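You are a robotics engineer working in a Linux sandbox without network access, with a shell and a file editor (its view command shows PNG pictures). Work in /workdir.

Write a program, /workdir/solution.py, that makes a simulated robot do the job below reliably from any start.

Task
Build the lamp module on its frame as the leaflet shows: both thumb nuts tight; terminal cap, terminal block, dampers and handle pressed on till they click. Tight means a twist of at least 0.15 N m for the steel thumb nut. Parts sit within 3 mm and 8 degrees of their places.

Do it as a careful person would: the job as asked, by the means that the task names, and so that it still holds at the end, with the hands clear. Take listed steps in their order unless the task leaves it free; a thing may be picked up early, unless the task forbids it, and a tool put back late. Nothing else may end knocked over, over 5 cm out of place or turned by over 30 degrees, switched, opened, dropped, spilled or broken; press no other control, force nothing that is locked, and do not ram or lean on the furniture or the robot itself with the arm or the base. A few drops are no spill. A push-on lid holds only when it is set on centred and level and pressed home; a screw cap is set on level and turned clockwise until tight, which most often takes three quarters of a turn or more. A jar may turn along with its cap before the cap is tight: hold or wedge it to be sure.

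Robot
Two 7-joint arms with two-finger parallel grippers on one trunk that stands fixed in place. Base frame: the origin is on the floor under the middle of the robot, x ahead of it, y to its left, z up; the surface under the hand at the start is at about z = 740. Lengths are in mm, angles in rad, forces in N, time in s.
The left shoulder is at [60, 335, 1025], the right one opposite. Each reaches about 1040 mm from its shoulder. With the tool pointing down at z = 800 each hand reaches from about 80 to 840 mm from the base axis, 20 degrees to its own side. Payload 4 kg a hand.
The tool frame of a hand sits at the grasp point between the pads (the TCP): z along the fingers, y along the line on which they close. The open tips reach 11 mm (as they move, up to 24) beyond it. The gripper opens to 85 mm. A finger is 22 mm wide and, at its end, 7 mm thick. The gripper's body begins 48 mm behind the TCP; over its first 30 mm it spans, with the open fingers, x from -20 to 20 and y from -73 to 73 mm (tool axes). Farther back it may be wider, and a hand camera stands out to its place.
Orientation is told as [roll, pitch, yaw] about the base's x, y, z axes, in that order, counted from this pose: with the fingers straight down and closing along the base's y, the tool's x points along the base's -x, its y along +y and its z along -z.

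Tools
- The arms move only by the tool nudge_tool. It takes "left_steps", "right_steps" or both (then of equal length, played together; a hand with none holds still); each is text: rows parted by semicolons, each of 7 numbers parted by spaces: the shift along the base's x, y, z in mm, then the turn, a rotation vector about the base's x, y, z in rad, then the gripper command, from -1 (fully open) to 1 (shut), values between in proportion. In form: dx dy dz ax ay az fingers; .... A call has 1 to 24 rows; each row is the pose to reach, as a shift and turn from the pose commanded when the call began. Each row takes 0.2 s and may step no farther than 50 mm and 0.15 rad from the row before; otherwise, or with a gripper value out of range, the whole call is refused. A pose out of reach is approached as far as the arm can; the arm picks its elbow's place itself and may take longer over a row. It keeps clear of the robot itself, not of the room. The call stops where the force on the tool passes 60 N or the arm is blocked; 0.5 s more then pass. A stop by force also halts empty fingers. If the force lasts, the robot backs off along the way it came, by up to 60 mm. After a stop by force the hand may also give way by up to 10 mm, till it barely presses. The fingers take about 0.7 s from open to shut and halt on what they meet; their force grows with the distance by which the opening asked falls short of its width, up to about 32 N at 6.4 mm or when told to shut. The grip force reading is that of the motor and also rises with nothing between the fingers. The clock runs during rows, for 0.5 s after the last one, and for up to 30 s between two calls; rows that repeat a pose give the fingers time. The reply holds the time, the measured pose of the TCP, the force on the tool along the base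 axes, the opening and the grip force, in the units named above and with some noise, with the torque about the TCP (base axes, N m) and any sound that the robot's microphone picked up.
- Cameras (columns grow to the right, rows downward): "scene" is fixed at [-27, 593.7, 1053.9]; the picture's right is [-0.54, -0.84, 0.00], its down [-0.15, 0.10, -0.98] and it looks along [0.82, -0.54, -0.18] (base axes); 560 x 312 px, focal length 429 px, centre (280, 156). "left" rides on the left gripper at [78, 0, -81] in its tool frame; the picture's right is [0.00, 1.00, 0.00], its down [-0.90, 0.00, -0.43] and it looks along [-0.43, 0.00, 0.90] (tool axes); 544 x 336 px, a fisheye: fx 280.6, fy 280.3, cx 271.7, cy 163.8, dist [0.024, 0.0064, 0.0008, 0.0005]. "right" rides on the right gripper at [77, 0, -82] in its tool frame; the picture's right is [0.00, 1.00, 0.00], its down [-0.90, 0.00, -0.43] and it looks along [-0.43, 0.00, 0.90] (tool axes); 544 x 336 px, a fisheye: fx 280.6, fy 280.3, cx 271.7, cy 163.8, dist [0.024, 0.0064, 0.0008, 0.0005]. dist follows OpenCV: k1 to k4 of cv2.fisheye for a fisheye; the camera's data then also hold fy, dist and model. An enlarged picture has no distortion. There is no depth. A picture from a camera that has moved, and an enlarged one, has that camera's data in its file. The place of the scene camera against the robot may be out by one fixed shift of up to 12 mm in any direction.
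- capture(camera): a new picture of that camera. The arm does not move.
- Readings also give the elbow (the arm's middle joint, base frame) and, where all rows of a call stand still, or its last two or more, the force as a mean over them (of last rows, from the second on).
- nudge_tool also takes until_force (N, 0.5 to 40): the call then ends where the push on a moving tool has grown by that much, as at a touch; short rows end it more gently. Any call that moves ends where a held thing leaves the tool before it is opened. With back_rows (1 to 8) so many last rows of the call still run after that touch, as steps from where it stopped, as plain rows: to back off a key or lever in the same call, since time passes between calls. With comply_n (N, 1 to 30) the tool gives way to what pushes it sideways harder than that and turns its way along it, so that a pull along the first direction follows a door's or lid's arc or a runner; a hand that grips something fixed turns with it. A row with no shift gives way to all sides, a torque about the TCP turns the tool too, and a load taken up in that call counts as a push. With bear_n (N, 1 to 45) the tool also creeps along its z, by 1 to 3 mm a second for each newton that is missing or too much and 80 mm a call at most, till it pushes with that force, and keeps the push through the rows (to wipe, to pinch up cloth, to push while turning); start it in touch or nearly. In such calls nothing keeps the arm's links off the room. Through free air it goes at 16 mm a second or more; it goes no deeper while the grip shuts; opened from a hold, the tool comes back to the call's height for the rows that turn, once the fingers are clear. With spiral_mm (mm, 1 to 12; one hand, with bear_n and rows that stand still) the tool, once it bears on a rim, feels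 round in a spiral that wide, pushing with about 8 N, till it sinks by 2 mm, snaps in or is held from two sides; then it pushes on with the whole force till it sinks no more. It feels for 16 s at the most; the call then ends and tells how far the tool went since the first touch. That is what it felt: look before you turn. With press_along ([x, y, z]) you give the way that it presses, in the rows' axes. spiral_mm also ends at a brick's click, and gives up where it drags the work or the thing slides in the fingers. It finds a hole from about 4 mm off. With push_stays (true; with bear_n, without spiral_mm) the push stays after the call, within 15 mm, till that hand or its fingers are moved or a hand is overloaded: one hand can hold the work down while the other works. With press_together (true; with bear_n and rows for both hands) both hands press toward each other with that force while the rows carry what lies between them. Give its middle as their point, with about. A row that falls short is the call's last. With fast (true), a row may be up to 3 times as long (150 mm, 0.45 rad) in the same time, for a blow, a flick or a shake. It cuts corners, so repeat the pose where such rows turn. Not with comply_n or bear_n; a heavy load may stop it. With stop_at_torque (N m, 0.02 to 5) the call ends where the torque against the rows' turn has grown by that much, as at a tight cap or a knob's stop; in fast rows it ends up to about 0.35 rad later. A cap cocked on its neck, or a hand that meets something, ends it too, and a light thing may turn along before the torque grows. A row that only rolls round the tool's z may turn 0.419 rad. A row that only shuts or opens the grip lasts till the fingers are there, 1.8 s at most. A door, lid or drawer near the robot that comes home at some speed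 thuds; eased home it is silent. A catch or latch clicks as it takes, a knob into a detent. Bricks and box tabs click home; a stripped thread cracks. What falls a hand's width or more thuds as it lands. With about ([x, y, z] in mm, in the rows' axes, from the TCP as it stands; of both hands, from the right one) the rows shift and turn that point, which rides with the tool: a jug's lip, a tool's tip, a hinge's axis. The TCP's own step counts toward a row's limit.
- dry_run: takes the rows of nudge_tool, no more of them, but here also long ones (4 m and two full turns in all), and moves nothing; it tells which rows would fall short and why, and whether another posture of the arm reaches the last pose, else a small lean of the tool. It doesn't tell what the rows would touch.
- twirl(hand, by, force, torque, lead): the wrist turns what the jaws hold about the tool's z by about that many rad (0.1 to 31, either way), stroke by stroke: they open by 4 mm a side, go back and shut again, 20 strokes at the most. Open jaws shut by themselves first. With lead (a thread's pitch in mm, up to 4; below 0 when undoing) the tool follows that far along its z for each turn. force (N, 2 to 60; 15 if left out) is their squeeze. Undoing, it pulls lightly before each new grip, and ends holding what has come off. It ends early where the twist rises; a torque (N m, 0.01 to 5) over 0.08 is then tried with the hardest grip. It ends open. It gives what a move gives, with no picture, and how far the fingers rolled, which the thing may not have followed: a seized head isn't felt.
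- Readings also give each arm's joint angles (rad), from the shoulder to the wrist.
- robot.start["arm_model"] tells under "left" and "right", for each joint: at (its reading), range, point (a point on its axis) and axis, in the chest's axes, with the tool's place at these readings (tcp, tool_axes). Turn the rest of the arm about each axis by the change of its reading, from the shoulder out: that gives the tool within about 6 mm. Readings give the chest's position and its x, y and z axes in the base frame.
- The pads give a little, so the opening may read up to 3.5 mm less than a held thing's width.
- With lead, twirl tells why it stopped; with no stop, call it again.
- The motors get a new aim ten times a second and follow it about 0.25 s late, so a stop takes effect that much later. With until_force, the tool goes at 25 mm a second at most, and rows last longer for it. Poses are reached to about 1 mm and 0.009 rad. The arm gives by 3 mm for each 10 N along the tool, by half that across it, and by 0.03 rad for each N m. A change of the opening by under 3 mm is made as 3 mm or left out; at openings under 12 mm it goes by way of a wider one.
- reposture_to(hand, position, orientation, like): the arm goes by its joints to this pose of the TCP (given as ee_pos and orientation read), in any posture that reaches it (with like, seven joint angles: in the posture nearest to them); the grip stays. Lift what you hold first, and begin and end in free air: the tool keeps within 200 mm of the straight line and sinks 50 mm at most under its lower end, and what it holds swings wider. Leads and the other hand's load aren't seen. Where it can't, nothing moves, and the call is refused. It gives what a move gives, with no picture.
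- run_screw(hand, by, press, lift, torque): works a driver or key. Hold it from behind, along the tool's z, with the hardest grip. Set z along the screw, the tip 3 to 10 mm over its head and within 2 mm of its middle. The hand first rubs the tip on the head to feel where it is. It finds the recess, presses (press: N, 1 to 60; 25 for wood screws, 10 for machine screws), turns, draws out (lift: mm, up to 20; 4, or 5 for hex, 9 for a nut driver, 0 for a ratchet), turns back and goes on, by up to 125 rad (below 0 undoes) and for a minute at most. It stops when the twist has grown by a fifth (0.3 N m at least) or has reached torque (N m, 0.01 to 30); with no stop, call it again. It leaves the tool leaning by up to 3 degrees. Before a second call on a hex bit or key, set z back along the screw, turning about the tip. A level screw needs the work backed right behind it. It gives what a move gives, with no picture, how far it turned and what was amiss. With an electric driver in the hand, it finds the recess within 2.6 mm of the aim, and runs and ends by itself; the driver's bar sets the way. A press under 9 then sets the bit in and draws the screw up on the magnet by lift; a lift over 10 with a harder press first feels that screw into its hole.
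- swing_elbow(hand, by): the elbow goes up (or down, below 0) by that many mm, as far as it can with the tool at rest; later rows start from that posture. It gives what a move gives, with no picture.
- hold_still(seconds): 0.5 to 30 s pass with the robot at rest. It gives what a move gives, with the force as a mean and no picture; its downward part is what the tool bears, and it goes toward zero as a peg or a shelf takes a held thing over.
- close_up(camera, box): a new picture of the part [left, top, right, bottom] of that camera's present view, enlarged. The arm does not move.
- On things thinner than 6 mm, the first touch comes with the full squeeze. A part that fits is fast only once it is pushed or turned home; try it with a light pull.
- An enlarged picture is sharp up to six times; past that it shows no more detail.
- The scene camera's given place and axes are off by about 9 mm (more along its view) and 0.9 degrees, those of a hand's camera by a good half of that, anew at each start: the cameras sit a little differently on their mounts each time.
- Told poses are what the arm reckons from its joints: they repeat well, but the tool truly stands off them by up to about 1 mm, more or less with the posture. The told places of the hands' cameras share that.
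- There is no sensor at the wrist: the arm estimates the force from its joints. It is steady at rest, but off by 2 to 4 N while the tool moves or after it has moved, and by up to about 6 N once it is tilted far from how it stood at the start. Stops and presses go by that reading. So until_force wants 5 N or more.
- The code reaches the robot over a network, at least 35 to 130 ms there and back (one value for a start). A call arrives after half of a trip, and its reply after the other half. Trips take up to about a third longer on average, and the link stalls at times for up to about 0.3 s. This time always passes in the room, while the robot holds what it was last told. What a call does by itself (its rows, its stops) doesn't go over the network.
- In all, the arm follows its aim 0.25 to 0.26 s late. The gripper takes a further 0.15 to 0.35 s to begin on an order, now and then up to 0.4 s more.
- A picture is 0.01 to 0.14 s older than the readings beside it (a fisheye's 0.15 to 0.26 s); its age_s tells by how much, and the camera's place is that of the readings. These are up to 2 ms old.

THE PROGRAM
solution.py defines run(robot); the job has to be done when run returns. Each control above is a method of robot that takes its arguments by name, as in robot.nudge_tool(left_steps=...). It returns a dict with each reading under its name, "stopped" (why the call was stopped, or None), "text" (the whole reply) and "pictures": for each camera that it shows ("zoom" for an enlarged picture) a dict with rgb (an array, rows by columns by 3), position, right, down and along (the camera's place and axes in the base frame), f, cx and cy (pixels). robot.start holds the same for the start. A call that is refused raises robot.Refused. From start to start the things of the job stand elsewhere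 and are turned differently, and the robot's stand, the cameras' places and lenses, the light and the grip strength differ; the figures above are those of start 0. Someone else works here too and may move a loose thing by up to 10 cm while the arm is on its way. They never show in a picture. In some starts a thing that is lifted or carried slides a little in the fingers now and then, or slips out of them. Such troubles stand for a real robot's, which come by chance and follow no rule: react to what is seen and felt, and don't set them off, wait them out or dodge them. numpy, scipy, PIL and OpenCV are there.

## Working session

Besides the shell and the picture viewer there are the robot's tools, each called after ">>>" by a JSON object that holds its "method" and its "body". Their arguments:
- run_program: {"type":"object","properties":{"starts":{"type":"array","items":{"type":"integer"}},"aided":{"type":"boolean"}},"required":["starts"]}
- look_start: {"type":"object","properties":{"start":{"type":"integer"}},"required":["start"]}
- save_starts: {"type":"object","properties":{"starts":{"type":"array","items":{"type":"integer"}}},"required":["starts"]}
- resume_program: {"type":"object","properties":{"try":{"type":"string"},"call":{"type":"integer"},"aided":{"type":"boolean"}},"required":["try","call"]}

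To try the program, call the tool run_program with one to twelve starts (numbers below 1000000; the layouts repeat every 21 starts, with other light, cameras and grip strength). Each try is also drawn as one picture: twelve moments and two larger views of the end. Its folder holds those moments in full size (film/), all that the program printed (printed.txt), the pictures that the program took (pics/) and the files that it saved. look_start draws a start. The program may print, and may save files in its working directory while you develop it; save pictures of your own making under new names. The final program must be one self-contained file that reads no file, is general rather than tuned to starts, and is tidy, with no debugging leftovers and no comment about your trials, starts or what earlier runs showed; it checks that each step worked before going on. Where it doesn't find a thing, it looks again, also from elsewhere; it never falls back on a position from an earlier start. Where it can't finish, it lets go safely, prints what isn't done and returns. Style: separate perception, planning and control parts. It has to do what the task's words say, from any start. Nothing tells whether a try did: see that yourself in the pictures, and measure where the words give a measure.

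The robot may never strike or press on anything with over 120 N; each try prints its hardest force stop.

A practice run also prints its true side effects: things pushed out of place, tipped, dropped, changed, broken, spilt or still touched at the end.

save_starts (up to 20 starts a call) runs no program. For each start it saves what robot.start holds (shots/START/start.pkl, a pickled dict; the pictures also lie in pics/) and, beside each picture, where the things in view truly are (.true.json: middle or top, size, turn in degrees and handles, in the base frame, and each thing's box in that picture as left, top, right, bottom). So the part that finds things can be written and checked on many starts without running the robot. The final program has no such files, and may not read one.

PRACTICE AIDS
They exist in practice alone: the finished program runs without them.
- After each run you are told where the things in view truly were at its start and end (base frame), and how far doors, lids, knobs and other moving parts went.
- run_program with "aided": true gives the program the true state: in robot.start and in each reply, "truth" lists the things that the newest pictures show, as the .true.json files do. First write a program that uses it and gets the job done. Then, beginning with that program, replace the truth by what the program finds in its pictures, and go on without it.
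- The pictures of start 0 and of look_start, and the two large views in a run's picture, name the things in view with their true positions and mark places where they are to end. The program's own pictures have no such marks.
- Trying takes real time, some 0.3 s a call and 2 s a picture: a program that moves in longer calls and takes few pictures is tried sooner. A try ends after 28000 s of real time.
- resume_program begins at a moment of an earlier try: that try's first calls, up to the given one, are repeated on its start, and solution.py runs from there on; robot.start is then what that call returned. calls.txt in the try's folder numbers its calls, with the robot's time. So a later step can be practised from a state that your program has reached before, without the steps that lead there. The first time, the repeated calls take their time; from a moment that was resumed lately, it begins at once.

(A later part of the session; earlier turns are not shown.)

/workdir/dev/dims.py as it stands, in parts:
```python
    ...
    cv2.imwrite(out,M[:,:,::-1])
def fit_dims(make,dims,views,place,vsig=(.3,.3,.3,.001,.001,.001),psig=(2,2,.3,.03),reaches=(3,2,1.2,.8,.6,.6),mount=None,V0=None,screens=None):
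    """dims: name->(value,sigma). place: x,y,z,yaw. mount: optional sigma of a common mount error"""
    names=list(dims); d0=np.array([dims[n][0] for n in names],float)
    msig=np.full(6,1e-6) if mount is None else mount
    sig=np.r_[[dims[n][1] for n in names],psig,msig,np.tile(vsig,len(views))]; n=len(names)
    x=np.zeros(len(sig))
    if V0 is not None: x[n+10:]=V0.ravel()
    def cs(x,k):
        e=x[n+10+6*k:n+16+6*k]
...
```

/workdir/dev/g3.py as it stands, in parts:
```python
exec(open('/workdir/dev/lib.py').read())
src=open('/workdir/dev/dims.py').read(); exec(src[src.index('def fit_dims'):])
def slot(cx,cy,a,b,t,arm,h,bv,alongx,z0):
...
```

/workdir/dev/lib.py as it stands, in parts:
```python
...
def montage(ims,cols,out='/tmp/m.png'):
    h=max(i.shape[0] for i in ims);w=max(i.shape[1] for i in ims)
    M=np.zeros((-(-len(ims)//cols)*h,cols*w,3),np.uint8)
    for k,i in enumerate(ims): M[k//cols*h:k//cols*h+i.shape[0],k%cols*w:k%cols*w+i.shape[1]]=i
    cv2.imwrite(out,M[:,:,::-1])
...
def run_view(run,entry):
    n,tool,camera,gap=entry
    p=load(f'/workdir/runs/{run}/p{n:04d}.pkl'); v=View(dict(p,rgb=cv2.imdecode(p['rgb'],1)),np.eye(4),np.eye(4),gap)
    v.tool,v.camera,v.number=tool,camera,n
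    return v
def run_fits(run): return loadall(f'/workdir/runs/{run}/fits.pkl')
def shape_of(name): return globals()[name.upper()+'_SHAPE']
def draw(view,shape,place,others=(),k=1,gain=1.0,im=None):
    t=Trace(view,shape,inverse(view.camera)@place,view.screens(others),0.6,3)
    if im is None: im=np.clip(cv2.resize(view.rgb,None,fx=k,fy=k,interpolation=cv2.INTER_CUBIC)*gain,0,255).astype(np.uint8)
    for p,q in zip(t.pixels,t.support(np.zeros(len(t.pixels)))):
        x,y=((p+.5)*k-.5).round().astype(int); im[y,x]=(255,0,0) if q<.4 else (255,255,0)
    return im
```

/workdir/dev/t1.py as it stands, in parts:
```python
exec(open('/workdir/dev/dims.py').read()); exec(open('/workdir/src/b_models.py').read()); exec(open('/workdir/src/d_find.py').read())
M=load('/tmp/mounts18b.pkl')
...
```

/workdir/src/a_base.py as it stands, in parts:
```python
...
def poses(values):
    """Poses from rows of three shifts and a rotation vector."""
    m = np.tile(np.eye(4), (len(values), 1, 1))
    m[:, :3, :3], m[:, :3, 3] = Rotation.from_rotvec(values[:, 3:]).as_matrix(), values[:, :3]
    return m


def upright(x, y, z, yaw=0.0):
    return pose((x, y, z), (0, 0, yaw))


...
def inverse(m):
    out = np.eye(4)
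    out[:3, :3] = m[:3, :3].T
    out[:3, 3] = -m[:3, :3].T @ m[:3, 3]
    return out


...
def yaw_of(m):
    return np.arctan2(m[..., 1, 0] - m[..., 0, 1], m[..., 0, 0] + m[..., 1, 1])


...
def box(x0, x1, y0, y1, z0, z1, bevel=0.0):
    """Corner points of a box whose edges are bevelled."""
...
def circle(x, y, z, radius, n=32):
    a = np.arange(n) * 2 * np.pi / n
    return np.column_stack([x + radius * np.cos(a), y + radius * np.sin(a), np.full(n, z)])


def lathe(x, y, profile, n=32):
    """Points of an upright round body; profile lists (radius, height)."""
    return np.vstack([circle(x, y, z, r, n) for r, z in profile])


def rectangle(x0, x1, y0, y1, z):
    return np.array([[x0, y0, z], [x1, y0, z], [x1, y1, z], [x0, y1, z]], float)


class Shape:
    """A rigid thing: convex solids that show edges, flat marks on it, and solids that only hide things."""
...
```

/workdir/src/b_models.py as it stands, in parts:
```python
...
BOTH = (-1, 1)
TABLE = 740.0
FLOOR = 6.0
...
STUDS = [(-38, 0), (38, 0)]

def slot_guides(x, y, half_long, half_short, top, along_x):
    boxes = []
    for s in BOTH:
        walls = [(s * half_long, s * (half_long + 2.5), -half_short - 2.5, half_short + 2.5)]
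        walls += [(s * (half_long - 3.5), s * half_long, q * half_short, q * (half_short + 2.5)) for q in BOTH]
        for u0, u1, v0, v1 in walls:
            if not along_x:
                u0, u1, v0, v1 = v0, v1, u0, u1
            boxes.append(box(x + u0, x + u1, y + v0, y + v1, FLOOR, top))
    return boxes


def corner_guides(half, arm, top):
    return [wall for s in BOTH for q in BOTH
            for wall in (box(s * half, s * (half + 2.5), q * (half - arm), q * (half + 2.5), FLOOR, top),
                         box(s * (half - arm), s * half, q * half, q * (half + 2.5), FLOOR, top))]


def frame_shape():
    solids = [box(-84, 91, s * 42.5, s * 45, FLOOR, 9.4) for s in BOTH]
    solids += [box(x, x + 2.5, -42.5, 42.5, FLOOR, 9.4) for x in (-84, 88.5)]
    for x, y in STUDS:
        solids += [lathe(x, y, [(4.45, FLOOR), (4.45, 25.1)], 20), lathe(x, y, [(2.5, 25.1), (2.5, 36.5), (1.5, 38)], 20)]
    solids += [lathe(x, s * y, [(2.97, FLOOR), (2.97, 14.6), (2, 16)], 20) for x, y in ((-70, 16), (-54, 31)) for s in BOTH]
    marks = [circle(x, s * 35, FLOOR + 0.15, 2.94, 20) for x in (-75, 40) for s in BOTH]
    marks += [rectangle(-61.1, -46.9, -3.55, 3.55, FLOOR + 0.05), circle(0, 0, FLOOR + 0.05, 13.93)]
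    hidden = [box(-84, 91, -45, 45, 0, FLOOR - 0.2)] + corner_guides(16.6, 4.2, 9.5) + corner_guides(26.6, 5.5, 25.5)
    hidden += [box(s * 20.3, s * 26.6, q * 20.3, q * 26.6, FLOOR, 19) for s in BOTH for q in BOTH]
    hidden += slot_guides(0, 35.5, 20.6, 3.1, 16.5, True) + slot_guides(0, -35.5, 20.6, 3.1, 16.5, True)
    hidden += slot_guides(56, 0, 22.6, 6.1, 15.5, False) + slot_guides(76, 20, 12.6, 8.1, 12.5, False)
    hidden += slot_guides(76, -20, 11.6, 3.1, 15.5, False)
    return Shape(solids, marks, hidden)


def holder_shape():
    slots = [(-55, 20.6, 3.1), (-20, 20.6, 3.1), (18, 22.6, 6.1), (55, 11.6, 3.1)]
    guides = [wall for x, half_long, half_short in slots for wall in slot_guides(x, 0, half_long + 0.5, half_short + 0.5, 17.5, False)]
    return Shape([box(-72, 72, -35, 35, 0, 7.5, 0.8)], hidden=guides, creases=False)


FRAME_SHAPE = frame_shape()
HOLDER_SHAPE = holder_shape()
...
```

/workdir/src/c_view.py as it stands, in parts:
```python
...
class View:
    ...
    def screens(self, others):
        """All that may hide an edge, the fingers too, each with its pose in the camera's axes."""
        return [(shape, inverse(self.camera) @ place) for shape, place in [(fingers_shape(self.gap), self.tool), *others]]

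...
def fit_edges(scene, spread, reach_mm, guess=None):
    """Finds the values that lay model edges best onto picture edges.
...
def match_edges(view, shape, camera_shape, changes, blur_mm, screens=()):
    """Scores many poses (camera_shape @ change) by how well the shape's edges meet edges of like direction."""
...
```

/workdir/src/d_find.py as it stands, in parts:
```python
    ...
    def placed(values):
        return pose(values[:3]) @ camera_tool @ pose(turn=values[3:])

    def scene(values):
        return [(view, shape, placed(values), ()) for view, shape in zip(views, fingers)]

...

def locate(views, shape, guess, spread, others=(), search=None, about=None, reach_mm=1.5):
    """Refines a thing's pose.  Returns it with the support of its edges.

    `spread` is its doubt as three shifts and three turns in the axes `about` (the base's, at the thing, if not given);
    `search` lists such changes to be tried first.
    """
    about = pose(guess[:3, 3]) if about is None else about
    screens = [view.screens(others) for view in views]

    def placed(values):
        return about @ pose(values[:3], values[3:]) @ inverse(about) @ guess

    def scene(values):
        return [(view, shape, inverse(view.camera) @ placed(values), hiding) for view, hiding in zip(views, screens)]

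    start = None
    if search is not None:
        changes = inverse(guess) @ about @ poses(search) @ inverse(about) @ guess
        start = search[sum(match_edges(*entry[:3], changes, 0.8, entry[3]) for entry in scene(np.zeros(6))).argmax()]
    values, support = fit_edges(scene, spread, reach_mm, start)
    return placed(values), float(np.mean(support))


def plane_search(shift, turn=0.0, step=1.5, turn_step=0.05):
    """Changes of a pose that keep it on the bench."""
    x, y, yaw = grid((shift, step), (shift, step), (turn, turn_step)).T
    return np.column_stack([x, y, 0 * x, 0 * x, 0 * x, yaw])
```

View /tmp/m.png

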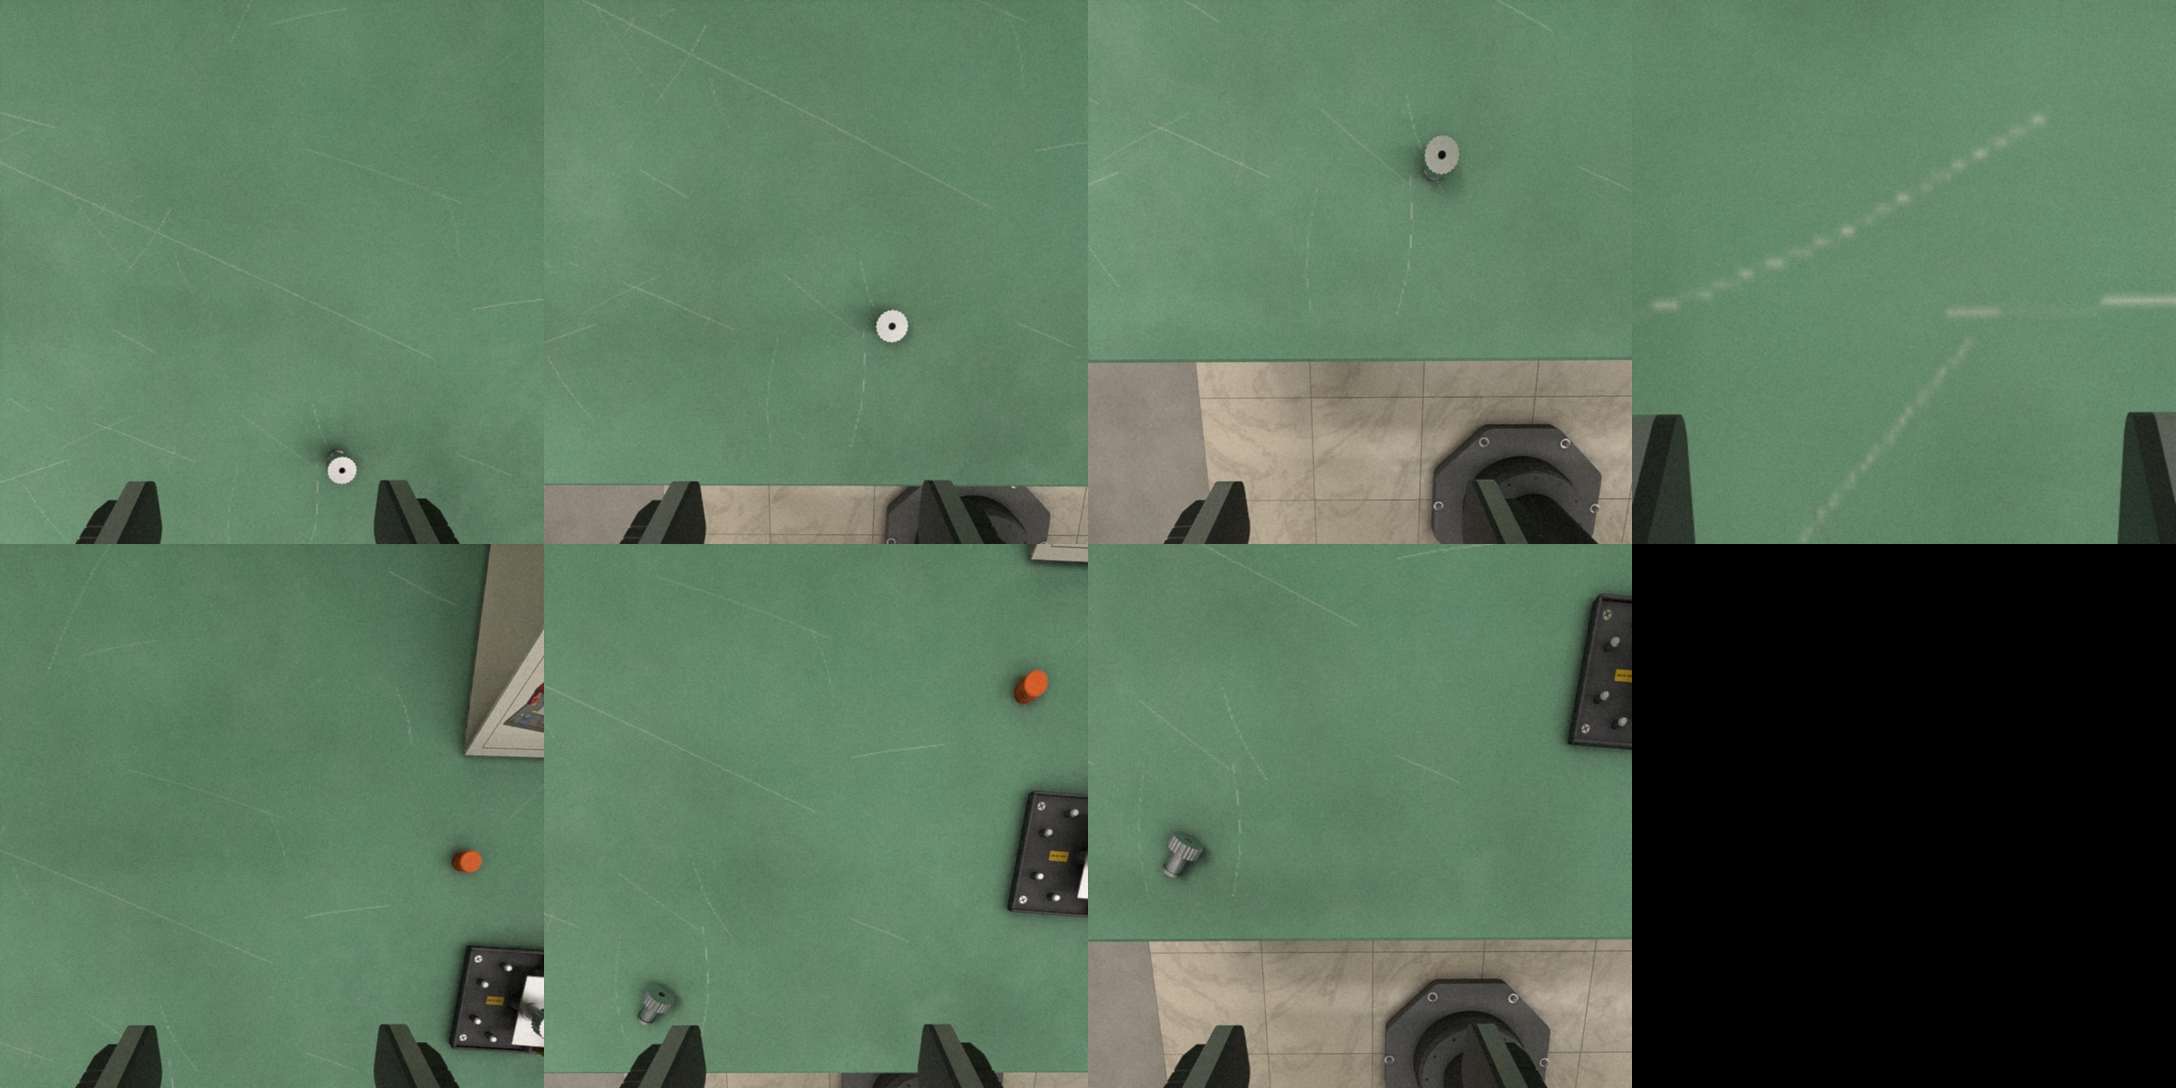

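```bash
cd /workdir
python3 - <<'E'
import re
p='src/b_models.py'; s=open(p).read()
a=s.index('def slot_guides'); b=s.index('FRAME_SHAPE = ')
s=s[:a]+'''def slot_guides(x, y, half_long, half_short, top, along_x):
    boxes = []
    for s in BOTH:
        walls = [(s * half_long, s * (half_long + 2.5), -half_short - 2.5, half_short + 2.5)]
        walls += [(s * (half_long - 3.8), s * half_long, q * half_short, q * (half_short + 2.5)) for q in BOTH]
        for u0, u1, v0, v1 in walls:
            if not along_x:
                u0, u1, v0, v1 = v0, v1, u0, u1
            boxes.append(box(x + u0, x + u1, y + v0, y + v1, FLOOR, top, 0.6))
    return boxes


def corner_guides(half, arm, top):
    return [wall for s in BOTH for q in BOTH
            for wall in (box(s * half, s * (half + 2.5), q * (half - arm), q * (half + 2.5), FLOOR, top, 0.6),
                         box(s * (half - arm), s * half, q * half, q * (half + 2.5), FLOOR, top, 0.6))]


def frame_shape():
    solids = [box(-84, 91, -45, 45, 0, FLOOR - 0.05, 0.8)]
    solids += [box(-84, 91, s * 42.5, s * 45, FLOOR, 10, 0.6) for s in BOTH]
    solids += [box(x, x + 2.5, -42.5, 42.5, FLOOR, 10, 0.6) for x in (-84, 88.5)]
    for x, y in STUDS:
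        solids += [lathe(x, y, [(4.45, FLOOR), (4.45, 25.1)], 20), lathe(x, y, [(2.5, 25.1), (2.5, 36.5), (1.5, 38)], 20)]
    solids += [lathe(x, s * y, [(2.97, FLOOR), (2.97, 14.6), (2, 16)], 20) for x, y in ((-70, 16), (-54, 31)) for s in BOTH]
    solids += corner_guides(16.6, 4.5, 10) + corner_guides(26.6, 5.5, 26)
    solids += [box(s * 20.2, s * 26.6, q * 20.2, q * 26.6, FLOOR, 20, 0.6) for s in BOTH for q in BOTH]
    solids += slot_guides(0, 35.5, 20.6, 3.1, 17, True) + slot_guides(0, -35.5, 20.6, 3.1, 17, True)
    solids += slot_guides(56, 0, 22.6, 6.1, 16, False) + slot_guides(76, 20, 12.6, 8.1, 13, False)
    solids += slot_guides(76, -20, 11.6, 3.1, 16, False)
    marks = [circle(x, s * 35, FLOOR + 0.15, 2.94, 20) for x in (-75, 40) for s in BOTH]
    marks += [rectangle(-61.1, -46.9, -3.55, 3.55, FLOOR + 0.05), circle(0, 0, FLOOR + 0.05, 13.93)]
    return Shape(solids, marks, creases=CREASES)


def holder_shape():
    slots = [(-55, 20.6, 3.1), (-20, 20.6, 3.1), (18, 22.6, 6.1), (55, 11.6, 3.1)]
    guides = [wall for x, half_long, half_short in slots for wall in slot_guides(x, 0, half_long + 0.5, half_short + 0.5, 17.5, False)]
    return Shape([box(-72, 72, -35, 35, 0, 7.5, 0.8)], hidden=guides, creases=False)


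CREASES = True
'''+s[b:]
open(p,'w').write(s)
p='src/d_find.py'; s=open(p).read()
s=s.replace('''search=None, about=None, reach_mm=1.5):''','''search=None, about=None, reach_mm=1.5, tries=1):''')
s=s.replace('''    `search` lists such changes to be tried first.
''','''    `search` lists such changes, of which the best `tries` are refined.
''')
s=s.replace('''    start = None
    if search is not None:
        changes = inverse(guess) @ about @ poses(search) @ inverse(about) @ guess
        start = search[sum(match_edges(*entry[:3], changes, 0.8, entry[3]) for entry in scene(np.zeros(6))).argmax()]
    values, support = fit_edges(scene, spread, reach_mm, start)
    return placed(values), float(np.mean(support))
''','''    starts = [None]
    if search is not None:
        changes = inverse(guess) @ about @ poses(search) @ inverse(about) @ guess
        scores = sum(match_edges(*entry[:3], changes, 0.8, entry[3]) for entry in scene(np.zeros(6)))
        starts = search[np.argsort(-scores)[:tries]]
    values, support = max((fit_edges(scene, spread, reach_mm, start) for start in starts), key=lambda fit: sum(fit[1]))
    return placed(values), float(np.mean(support))
''')
open(p,'w').write(s)
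E
cat > dev/g6.py <<'E'
exec(open('/workdir/dev/lib.py').read())
from multiprocessing import Pool
VAR={}
for c in (True,False):
    CREASES=c; VAR[c]=frame_shape()
SEG={'015_start0':(67,243),'015_start3':(67,257),'015_start18':(109,242),'015_start15':(67,226)}
def job(a):
    name,tries,two,run=a; R=[];t=time.process_time(); rng=np.random.default_rng(0)
    A=run_fits(run); F=[f for f in A if f['shape']=='frame' and SEG[run][0]<=f['views'][0][0]<=SEG[run][1]]
    ref=upright(*np.median([f['place'][:3,3] for f in F],0)[:2],TABLE,np.median([yaw_of(f['place']) for f in F]))
    for f in F:
        vs=[run_view(run,f['views'][0])]; g=ref@upright(*rng.uniform(-2,2,2),0,rng.uniform(-.02,.02))
        z=[h for h in A if h['views'][0][0]==vs[0].number-1 and h['about'] is not None and h['place'][2,3]<800]
        if z and two: vs.append(run_view(run,z[0]['views'][0]))
        p,s=locate(vs,VAR[name],g,[5,5,.3,.003,.003,.05],[(shape_of(n),q) for n,q in f['others']],search=plane_search(4.5,.04,1.0,.01),tries=tries)
        d=inverse(ref)@p; R.append((vs[0].number,*d[:2,3],d[2,3],yaw_of(d)*100,s))
    return np.array(R),(time.process_time()-t)/len(F)
if __name__=='__main__':
    jobs=[(n,t,two,r) for n in VAR for t,two in ((1,0),(4,0),(4,1)) for r in SEG]
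    with Pool(2) as P: out=P.map(job,jobs)
    for j,(R,t) in zip(jobs,out):
        d=R[:,1:5]-np.median(R[:,1:5],0)
        print(*j,'rms',np.sqrt((d**2).mean(0)).round(2),'max',abs(d).max(0).round(2),'s %.2f min %.2f t %.2f'%(R[:,5].mean(),R[:,5].min(),t), 'worst',int(R[abs(d[:,[0,1,3]]).max(1).argmax(),0]))
E
OMP_NUM_THREADS=1 OPENBLAS_NUM_THREADS=1 python3 dev/g6.py
```

```text
True 1 0 015_start0 rms [0.17 0.3  0.2  0.1 ] max [0.37 0.82 0.4  0.19] s 0.64 min 0.58 t 0.17 worst 177
True 1 0 015_start3 rms [0.19 0.2  0.18 0.1 ] max [0.44 0.4  0.43 0.22] s 0.63 min 0.56 t 0.17 worst 174
True 1 0 015_start18 rms [0.3  0.21 0.18 0.21] max [0.66 0.35 0.41 0.6 ] s 0.62 min 0.57 t 0.16 worst 109
True 1 0 015_start15 rms [0.44 0.29 0.15 0.34] max [0.88 0.68 0.32 0.66] s 0.64 min 0.58 t 0.16 worst 145
True 4 0 015_start0 rms [0.17 0.3  0.2  0.11] max [0.36 0.82 0.41 0.23] s 0.64 min 0.59 t 0.43 worst 177
True 4 0 015_start3 rms [0.19 0.2  0.18 0.1 ] max [0.45 0.39 0.44 0.24] s 0.64 min 0.56 t 0.43 worst 174
True 4 0 015_start18 rms [0.31 0.2  0.19 0.15] max [0.7  0.4  0.43 0.33] s 0.63 min 0.57 t 0.41 worst 109
True 4 0 015_start15 rms [0.42 0.25 0.16 0.27] max [0.88 0.71 0.35 0.5 ] s 0.65 min 0.62 t 0.41 worst 145
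True 4 1 015_start0 rms [0.17 0.3  0.2  0.11] max [0.35 0.84 0.44 0.25] s 0.61 min 0.49 t 0.62 worst 177
True 4 1 015_start3 rms [0.19 0.19 0.18 0.08] max [0.35 0.39 0.44 0.22] s 0.61 min 0.50 t 0.64 worst 154
True 4 1 015_start18 rms [0.29 0.25 0.19 0.16] max [0.68 0.5  0.43 0.35] s 0.60 min 0.50 t 0.61 worst 109
True 4 1 015_start15 rms [0.41 0.25 0.16 0.26] max [0.89 0.74 0.35 0.5 ] s 0.61 min 0.48 t 0.66 worst 145
False 1 0 015_start0 rms [0.19 0.25 0.19 0.14] max [0.4  0.76 0.38 0.3 ] s 0.70 min 0.63 t 0.11 worst 177
False 1 0 015_start3 rms [0.18 0.24 0.15 0.41] max [0.43 0.46 0.33 1.21] s 0.68 min 0.60 t 0.11 worst 190
False 1 0 015_start18 rms [0.28 0.2  0.1  0.46] max [0.6  0.34 0.23 1.04] s 0.67 min 0.60 t 0.11 worst 187
False 1 0 015_start15 rms [0.42 0.27 0.15 0.27] max [0.87 0.76 0.3  0.53] s 0.69 min 0.64 t 0.11 worst 145
False 4 0 015_start0 rms [0.19 0.25 0.19 0.14] max [0.4  0.76 0.38 0.3 ] s 0.70 min 0.63 t 0.26 worst 177
False 4 0 015_start3 rms [0.17 0.25 0.15 0.34] max [0.32 0.49 0.35 1.27] s 0.68 min 0.61 t 0.26 worst 190
False 4 0 015_start18 rms [0.29 0.21 0.11 0.3 ] max [0.65 0.42 0.24 0.81] s 0.68 min 0.60 t 0.25 worst 179
False 4 0 015_start15 rms [0.42 0.27 0.15 0.27] max [0.87 0.76 0.3  0.52] s 0.70 min 0.64 t 0.26 worst 145
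False 4 1 015_start0 rms [0.19 0.26 0.2  0.13] max [0.37 0.76 0.39 0.29] s 0.66 min 0.51 t 0.39 worst 177
False 4 1 015_start3 rms [0.15 0.21 0.15 0.28] max [0.35 0.43 0.35 0.81] s 0.65 min 0.51 t 0.40 worst 190
False 4 1 015_start18 rms [0.26 0.21 0.11 0.28] max [0.61 0.39 0.24 0.72] s 0.64 min 0.52 t 0.41 worst 171
False 4 1 015_start15 rms [0.41 0.27 0.14 0.26] max [1.01 0.8  0.3  0.55] s 0.66 min 0.54 t 0.40 worst 145
```

```bash
cd /workdir; sed -i 's/return Shape(solids, marks, creases=CREASES)/return Shape(solids, marks)/; /^CREASES = True/d' src/b_models.py; sed -n '/MOUNT #67/,/MOUNT #101/p' runs/015_start0/log.txt | cut -c1-150;  sed -n '/MOUNT #197/,/MOUNT #234/p' runs/015_start15/log.txt | cut -c1-150; python3 - <<'E'
exec(open('/workdir/dev/lib.py').read())
for run in ('015_start0','015_start3','015_start15','015_start18'):
    L=[l.split() for l in open(f'/workdir/runs/{run}/log.txt') if 'fit@' in l]
    print(run,' '.join(f"{a[1]}{a[0][3:]}:{float(b[-1][2:])-float(a[-1][2:]):+.2f}" for a,b in zip(L,L[1:]) if a[:2]==b[:2]))
E
```

```text
MOUNT #67 t=96 front glass (0.00 0.00 6.00 | 0.000 0.000 0.000)
  GRIP #67 t=96 front glass(589.10 194.11 739.48 | 0.000 0.000 0.514) plan[left w32 tip[0.  0.  4.5] lean0.00 c2.0]
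      fit@71 glass (589.71 194.23 739.62 | -0.001 0.002 2.087) d=[0.61 0.12 0.14] turn=[-0.002 -0.001  0.002] s=0.79
      fit@76 glass (589.78 194.09 739.74 | -0.001 0.003 2.090) d=[ 0.07 -0.14  0.12] turn=[-0.001  0.001  0.003] s=0.88
  grip -> (left front glass(0.35 -0.01 27.47 | -0.001 -0.004 2.828))
  INSERT #76 t=108 left front glass(0.35 -0.01 27.47 | -0.001 -0.004 2.828) (0.00 -0.00 6.00 | 0.000 0.000 3.142)
      fit@80 glass (675.67 62.20 839.80 | 0.005 0.004 1.388) d=[ 0.04  0.21 -0.19] turn=[-0.004 -0.001 -0.001] s=0.89
      fit@80 glass (675.69 62.32 839.65 | 0.005 0.002 1.388) d=[ 0.07  0.32 -0.35] turn=[-0.002 -0.002 -0.001] s=0.89
      fit@81 frame (675.75 62.30 739.87 | 0.000 -0.000 -1.752) d=[-0.07  0.03 -0.13] turn=[ 0.  0. -0.] s=0.79
      fit@85 glass (675.45 61.65 752.17 | -0.002 -0.005 1.397) d=[ 0.01  0.08 -0.08] turn=[ 0.003 -0.     0.   ] s=0.91
      fit@85 glass (675.46 61.70 752.11 | -0.002 -0.006 1.397) d=[ 0.03  0.13 -0.15] turn=[ 0.004 -0.001  0.   ] s=0.91
      fit@86 frame (675.99 62.51 739.42 | 0.001 0.001 -1.751) d=[ 0.24  0.2  -0.58] turn=[-0.001  0.001  0.   ] s=0.86
    line_up [-0.96 -0.77  0.34] -> [ 0.34 -0.07 -0.46] [ 0.    -0.001 -0.006] in 3
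      fit@93 glass (675.97 62.78 747.11 | 0.001 0.003 1.388) d=[-0.02  0.02  0.04] turn=[ 0.002 -0.    -0.   ] s=0.90
      fit@93 glass (675.96 62.76 747.14 | 0.001 0.003 1.388) d=[-0.03  0.    0.07] turn=[ 0.001 -0.    -0.   ] s=0.90
      fit@94 frame (675.96 62.68 739.26 | 0.001 0.001 -1.751) d=[-0.03  0.17 -0.74] turn=[-0.001  0.001  0.   ] s=0.86
    line_up [-0.06  0.23 -4.46] -> [-0.06  0.23 -4.46] [0.002 0.    0.002] in 0
      #95 t=134.6 l nudge {'until_force': 8} pos=[676.3, 62.6, 774.0] yaw=1.388 F=[-0.1, -0.5, 3.7] T=[0.2, 0.2, 0.05] gap=32.0 ["stopped in row 9 (le
  insert -> 0.54
  LET_GO #95 t=135 left .
      fit@100 frame (675.93 62.61 739.57 | 0.001 0.003 -1.752) d=[-0.03 -0.07 -0.43] turn=[-0.003  0.001 -0.001] s=0.81
      fit@101 glass (676.23 62.50 745.63 | 0.002 0.009 -1.754) d=[ 0.29 -0.12  0.06] turn=[-0.006  0.001 -0.003] s=0.80
  MOUNTED front glass (0.07 0.31 0.06 | -0.006 -0.000 -0.003)
MOUNT #101 t=140 lamp (0.00 0.00 19.70 | 0.000 0.000 0.000)
MOUNT #197 t=277 clamp plate (0.00 0.00 25.70 | 0.000 0.000 0.000)
  GRIP #197 t=277 clamp plate(823.53 321.94 739.23 | -0.000 0.000 1.195) plan[left w58 tip[-4.  0.  8.] lean0.45 c4.4]
      fit@202 plate (823.83 321.48 738.32 | 0.000 0.000 -1.944) d=[ 0.3  -0.46 -0.91] turn=[-0.     0.     0.002] s=0.76
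      fit@207 plate (824.20 321.27 738.20 | 0.011 0.006 -1.945) d=[ 0.36 -0.22 -0.11] turn=[-0.005  0.011 -0.   ] s=0.79
  grip -> (left clamp plate(-7.52 -0.13 26.05 | 0.439 0.027 0.125))
  INSERT #207 t=296 left clamp plate(-7.52 -0.13 26.05 | 0.439 0.027 0.125) (0.00 -0.01 31.70 | -0.000 -0.000 3.142)
      fit@212 plate (696.13 39.71 840.82 | 0.005 -0.005 1.792) d=[0.02 0.1  0.08] turn=[ 0.005  0.003 -0.001] s=0.76
      fit@212 plate (696.13 39.73 840.93 | 0.004 -0.002 1.792) d=[0.02 0.12 0.18] turn=[ 0.002  0.003 -0.001] s=0.77
      fit@213 frame (695.04 40.54 740.05 | -0.000 0.000 -1.349) d=[-1.1   0.52  0.05] turn=[-0.    -0.     0.001] s=0.83
      fit@217 plate (695.02 40.84 781.42 | 0.002 0.004 1.790) d=[ 0.01 -0.01  0.09] turn=[ 0.001  0.001 -0.   ] s=0.82
      fit@217 plate (695.02 40.86 781.52 | 0.001 0.007 1.791) d=[0.01 0.   0.19] turn=[-0.002  0.    -0.   ] s=0.81
      fit@218 frame (695.17 40.45 739.77 | -0.000 0.001 -1.349) d=[ 0.13 -0.09 -0.23] turn=[-0.001 -0.     0.   ] s=0.84
    line_up [-0.08  0.46  0.78] -> [ 0.12  0.26 -0.42] [ 0.001 -0.003  0.004] in 3
      fit@225 plate (694.54 39.71 776.79 | 0.005 0.006 1.798) d=[ 0.   -0.08  0.04] turn=[-0.002  0.    -0.001] s=0.82
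      fit@225 plate (694.54 39.72 776.83 | 0.004 0.007 1.799) d=[ 0.   -0.07  0.07] turn=[-0.003 -0.    -0.001] s=0.82
      fit@226 frame (694.86 40.80 739.74 | -0.000 0.001 -1.347) d=[-0.31  0.36 -0.26] turn=[-0.001 -0.     0.001] s=0.74
    line_up [-0.35 -0.92 -4.06] -> [ 0.15  0.18 -0.26] [ 0.004 -0.005  0.005] in 1
  insert -> -1.66
  LET_GO #228 t=330 left .
      fit@233 frame (696.99 42.21 739.83 | -0.000 0.001 -1.351) d=[ 2.13  1.41 -0.17] turn=[-0.001 -0.    -0.004] s=0.74
      fit@234 plate (696.41 41.58 765.36 | 0.001 -0.008 -1.349) d=[-0.57 -0.65 -0.17] turn=[0.008 0.001 0.002] s=0.81
  MOUNTED clamp plate (0.51 -0.70 -0.17 | 0.008 -0.001 0.002)
MOUNT #234 t=335 thumb nut (-38.00 0.00 28.30 | 0.000 0.000 0.000)
015_start0 glass@80:+0.00 glass@85:+0.00 glass@93:+0.00 lamp@114:+0.01 lamp@119:+0.00 screen@145:+0.06 screen@150:-0.11 screen@176:-0.01 screen@181:+0.05 plate@203:+0.01 plate@208:+0.01 nut@231:+0.01 nut@236:+0.00 nut@486:+0.01
015_start3 glass@80:+0.00 glass@85:+0.00 lamp@109:+0.00 lamp@114:+0.00 screen@139:+0.02 screen@144:-0.11 screen@168:+0.03 screen@173:+0.07 screen@181:-0.28 screen@189:-0.15 plate@215:+0.03 plate@220:+0.00 nut@244:+0.02 nut@249:+0.01
015_start15 glass@80:+0.02 glass@85:+0.00 lamp@109:+0.00 lamp@114:+0.00 screen@139:+0.04 screen@144:+0.03 screen@168:+0.00 screen@173:+0.02 screen@181:+0.05 screen@187:-0.08 plate@212:+0.01 plate@217:-0.01 plate@225:+0.00 nut@247:+0.01 nut@252:+0.01 nut@508:-0.01
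015_start18 glass@80:+0.01 glass@85:+0.00 lamp@108:-0.02 lamp@113:+0.00 screen@139:+0.18 screen@144:+0.00 screen@165:+0.05 screen@170:+0.06 screen@178:-0.14 screen@186:-0.11 plate@210:+0.02 plate@215:+0.01 nut@236:+0.01 nut@241:+0.00 nut@488:+0.02
```

```bash
cd /workdir; awk -F'[# ]' '$2>=84 && $2<=97' runs/015_start0/all.txt | cut -c1-200; echo; awk -F'[# ]' '$2>=216 && $2<=231' runs/015_start15/all.txt | cut -c1-200; grep -n "^9[01]\b" runs/015_start0/calls.txt | cut -c1-600; grep -h "until_force.: 8" runs/015_*/all.txt | sed 's/pos=.*F=/F=/; s/T=.*gap/gap/' | cut -c1-110 | head -40
```

```text
#84 t=119.4 l hold_ {'seconds': 0.5} pos=[675.0, 61.8, 780.5] yaw=1.396 F=[0.2, -0.2, 1.8] T=[0.13, 0.2, 0.04] gap=32.0 []
#87 t=122.0 l nudge {} pos=[676.2, 62.7, 779.2] yaw=1.387 F=[-0.4, -1.5, 1.9] T=[0.24, -0.02, 0.14] gap=32.0 []
#88 t=124.0 l nudge {} pos=[676.1, 62.9, 781.0] yaw=1.387 F=[0.3, -0.2, 2.3] T=[-0.1, 0.27, 0.13] gap=32.0 []
#89 t=126.0 l nudge {} pos=[676.3, 62.5, 779.7] yaw=1.396 F=[0.5, -0.6, 3.4] T=[0.1, 0.13, 0.1] gap=32.0 []
#90 t=128.5 l nudge {'until_force': 8} pos=[676.3, 62.1, 776.0] yaw=1.396 F=[-3.6, 1.1, 8.1] T=[0.07, 0.03, -0.04] gap=32.0 []
#91 t=130.5 l nudge {} pos=[675.9, 63.0, 775.4] yaw=1.388 F=[0.1, -1.0, 3.3] T=[0.17, 0.28, 0.05] gap=32.0 []
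#92 t=131.7 l hold_ {'seconds': 0.5} pos=[675.9, 63.0, 775.5] yaw=1.388 F=[0.1, -0.8, 3.1] T=[0.13, 0.27, 0.05] gap=32.0 []
#95 t=134.6 l nudge {'until_force': 8} pos=[676.3, 62.6, 774.0] yaw=1.388 F=[-0.1, -0.5, 3.7] T=[0.2, 0.2, 0.05] gap=32.0 ["stopped in row 9 (left hand): the force on the tool changed by as much as wa
#96 t=136.2 l nudge {} pos=[676.3, 62.6, 774.0] yaw=1.388 F=[0.3, -0.4, 3.3] T=[0.16, 0.22, 0.04] gap=38.0 []
#97 t=137.6 l nudge {} pos=[675.6, 63.1, 788.0] yaw=1.388 F=[-0.7, 0.2, 0.5] T=[0.01, 0.05, -0.09] gap=38.0 []

#216 t=311.8 l hold_ {'seconds': 0.5} pos=[694.5, 45.7, 808.7] yaw=1.796 F=[-0.3, -2.0, -3.6] T=[0.03, -0.26, 0.04] gap=58.1 []
#219 t=314.3 l nudge {} pos=[694.8, 45.4, 807.1] yaw=1.796 F=[0.3, -1.2, -2.3] T=[0.09, -0.17, 0.0] gap=58.1 []
#220 t=316.3 l nudge {} pos=[694.9, 44.6, 808.4] yaw=1.803 F=[0.4, 0.2, -2.3] T=[-0.1, -0.13, -0.13] gap=58.1 []
#221 t=318.3 l nudge {} pos=[694.7, 45.5, 807.5] yaw=1.796 F=[0.7, -1.4, 0.2] T=[0.26, 0.05, -0.17] gap=58.1 []
#222 t=321.3 l nudge {'until_force': 8} pos=[694.9, 45.9, 800.5] yaw=1.792 F=[-2.5, 0.6, 4.3] T=[-0.04, -0.31, -0.07] gap=58.1 []
#223 t=323.3 l nudge {} pos=[693.8, 44.7, 803.6] yaw=1.807 F=[-0.7, -0.3, -1.8] T=[-0.07, -0.25, 0.01] gap=58.1 []
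#224 t=324.4 l hold_ {'seconds': 0.5} pos=[693.9, 44.7, 803.8] yaw=1.807 F=[-0.6, -0.3, -1.8] T=[-0.07, -0.25, 0.0] gap=58.1 []
#227 t=327.0 l nudge {} pos=[694.4, 45.8, 807.6] yaw=1.798 F=[1.0, -1.1, -1.4] T=[0.16, 0.1, -0.04] gap=58.1 []
#228 t=330.0 l nudge {'until_force': 8} pos=[694.8, 45.9, 796.7] yaw=1.8 F=[1.1, 1.9, 0.0] T=[-0.06, -0.13, 0.02] gap=58.1 []
#229 t=331.4 l nudge {} pos=[693.4, 44.6, 796.6] yaw=1.8 F=[-0.4, -0.4, -0.9] T=[-0.25, -0.01, -0.19] gap=63.7 []
#230 t=332.8 l nudge {} pos=[694.4, 46.1, 809.7] yaw=1.8 F=[0.6, -0.7, -2.4] T=[-0.21, -0.05, -0.11] gap=64.0 []
#231 t=333.8 l nudge {} pos=[694.4, 45.5, 840.1] yaw=1.8 F=[0.4, 0.0, -1.1] T=[-0.18, -0.04, -0.27] gap=64.0 []
90:90 128.5 s nudge_tool
91:91 130.5 s nudge_tool
#90 t=128.5 l nudge {'until_force': 8} F=[-3.6, 1.1, 8.1] gap=32.0 []
#95 t=134.6 l nudge {'until_force': 8} F=[-0.1, -0.5, 3.7] gap=32.0 ["stopped in row 9 (left hand): the force 
#124 t=173.0 l nudge {'until_force': 8} F=[-1.3, -0.2, 6.1] gap=18.0 []
#155 t=221.4 r nudge {'until_force': 8} F=[-1.5, 2.5, 0.0] gap=40.0 []
#183 t=261.2 r nudge {'until_force': 8} F=[-1.2, -0.4, 3.8] gap=40.0 []
#212 t=302.9 l nudge {'until_force': 8} F=[-2.0, -0.4, 1.5] gap=58.0 []
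#238 t=334.4 l nudge {'until_force': 8} F=[-0.5, -1.1, 4.4] gap=22.8 ["stopped in row 14 (left hand): the forc
#90 t=125.9 l nudge {'until_force': 8} F=[0.0, -0.5, 4.3] gap=32.1 []
#119 t=165.3 l nudge {'until_force': 8} F=[-1.2, 0.9, 3.3] gap=18.1 []
#149 t=211.0 r nudge {'until_force': 8} F=[0.7, -0.1, 3.8] gap=40.0 []
#178 t=252.6 r nudge {'until_force': 8} F=[1.0, 0.4, 1.4] gap=40.0 ["stopped in row 11 (right hand): the force
#184 t=261.1 r nudge {'until_force': 8} F=[1.3, 0.0, 0.9] gap=40.0 ["stopped in row 11 (right hand): the force
#190 t=269.9 r nudge {'until_force': 8} F=[-0.2, -0.3, 0.3] gap=40.0 ["stopped in row 13 (right hand): the for
#222 t=321.3 l nudge {'until_force': 8} F=[-2.5, 0.6, 4.3] gap=58.1 []
#228 t=330.0 l nudge {'until_force': 8} F=[1.1, 1.9, 0.0] gap=58.1 []
#255 t=364.2 l nudge {'until_force': 8} F=[1.5, -0.3, 0.0] gap=22.7 ["stopped in row 16 (left hand): the force
#89 t=122.6 l nudge {'until_force': 8} F=[-0.4, -0.6, 4.2] gap=31.9 []
#118 t=161.0 l nudge {'until_force': 8} F=[-1.5, -1.5, 3.3] gap=18.0 ["stopped in row 12 (left hand): the forc
#146 t=201.1 r nudge {'until_force': 8} F=[-1.1, 0.2, 2.7] gap=40.0 []
#175 t=242.7 r nudge {'until_force': 8} F=[-1.0, 0.0, -0.1] gap=40.0 ["stopped in row 13 (right hand): the for
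#183 t=255.2 r nudge {'until_force': 8} F=[-1.8, 1.8, 0.1] gap=40.0 ["stopped in row 12 (right hand): the forc
#189 t=263.5 r nudge {'until_force': 8} F=[-1.6, 0.2, -0.9] gap=40.0 ["stopped in row 11 (right hand): the for
#217 t=303.0 l nudge {'until_force': 8} F=[-0.4, -2.2, 0.8] gap=58.0 []
#245 t=338.1 l nudge {'until_force': 8} F=[-0.5, -2.2, 1.5] gap=21.1 ["stopped in row 15 (left hand): the forc
#90 t=119.1 l nudge {'until_force': 8} F=[-1.2, 1.8, 3.8] gap=32.0 []
#119 t=155.8 l nudge {'until_force': 8} F=[-0.5, 3.3, 4.6] gap=18.0 []
#149 t=199.7 r nudge {'until_force': 8} F=[0.2, -2.1, 3.0] gap=40.0 []
#178 t=238.8 r nudge {'until_force': 8} F=[-0.7, 2.1, -1.5] gap=40.0 ["stopped in row 14 (right hand): the for
#186 t=251.3 r nudge {'until_force': 8} F=[0.6, 1.0, -0.2] gap=40.0 ["stopped in row 14 (right hand): the forc
#194 t=263.6 r nudge {'until_force': 8} F=[-0.6, -2.1, -0.1] gap=40.0 ["stopped in row 13 (right hand): the fo
#225 t=308.6 l nudge {'until_force': 8} F=[0.2, 0.9, -0.6] gap=58.0 []
#252 t=340.7 l nudge {'until_force': 8} F=[0.8, 1.4, 2.1] gap=21.2 ["stopped in row 15 (left hand): the force 
```

```bash
cd /workdir; cat > dev/g7.py <<'E'
exec(open('/workdir/dev/lib.py').read())
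src=open('/workdir/dev/dims.py').read(); exec(src[src.index('def fit_dims'):])
def panel(x0,x1,y,z0,z1):
    p=np.array([[x0,y,z0],[x0,y,z1],[x1,y,z1],[x1,y,z0]],float); return p if y>0 else p[::-1]
def make(bv,wx,w0,w1,sp,sw,st,s0,s1):
    return dict(solids=[box(-20,20,-2.5,2.5,0,28,bv)]+[box((k-5.5)*sp-sw,(k-5.5)*sp+sw,-st,st,s0,s1) for k in range(12)],marks=[panel(-wx,wx,s*2.52,w0,w1) for s in BOTH])
dims=dict(bv=(.85,.1),wx=(16.4,.5),w0=(3.5,1),w1=(24.5,1),sp=(2.75,.1),sw=(.5,.1),st=(3.1,.3),s0=(4,1),s1=(24,1))
views=[];others=[]
for run in ('015_start0','015_start18','015_start3','015_start15'):
    seen=set()
    for f in run_fits(run):
        if f['shape']=='screen' and f['views'][0][0] not in seen and f['views'][0][0]<175:
            seen.add(f['views'][0][0])
            v=run_view(run,f['views'][0]); M=inverse(f['place']); v.camera=M@v.camera; v.tool=M@v.tool
            views.append(v); others.append([(shape_of(n),M@p) for n,p in f['others']])
sh,cs,V,dd=fit_dims(make,dims,views,[0,0,0,0],psig=[1e-4]*4,vsig=[.3,.3,.5,.002,.002,.002],reaches=(1.2,1.2,.8,.6,.6,.5,.5),screens=lambda k,c: views[k].screens(others[k]))
for v,c in zip(views,cs): v.camera=inverse(c)
montage([draw(views[k],sh,np.eye(4),others[k],1,1.3) for k in (0,1,2,3,4,9,10,11,12)],3)
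E
python3 dev/g7.py
```

```text
bv=0.87(0.00) wx=14.73(0.01) w0=3.95(0.02) w1=23.98(0.01) sp=2.58(0.00) sw=0.53(0.00) st=3.53(0.01) s0=3.69(0.03) s1=23.38(0.02)
place [ 0. -0.  0. -0.] mount [-0. -0.  0. -0.  0. -0.] support [0.85, 0.81, 0.8, 0.82, 0.79, 0.85, 0.8, 0.84, 0.83, 0.72, 0.8, 0.8, 0.84, 0.79, 0.82, 0.75, 0.83, 0.78, 0.85, 0.72, 0.84, 0.83, 0.82, 0.85, 0.8, 0.84, 0.79, 0.81, 0.79, 0.77, 0.85, 0.78, 0.8, 0.75]
```

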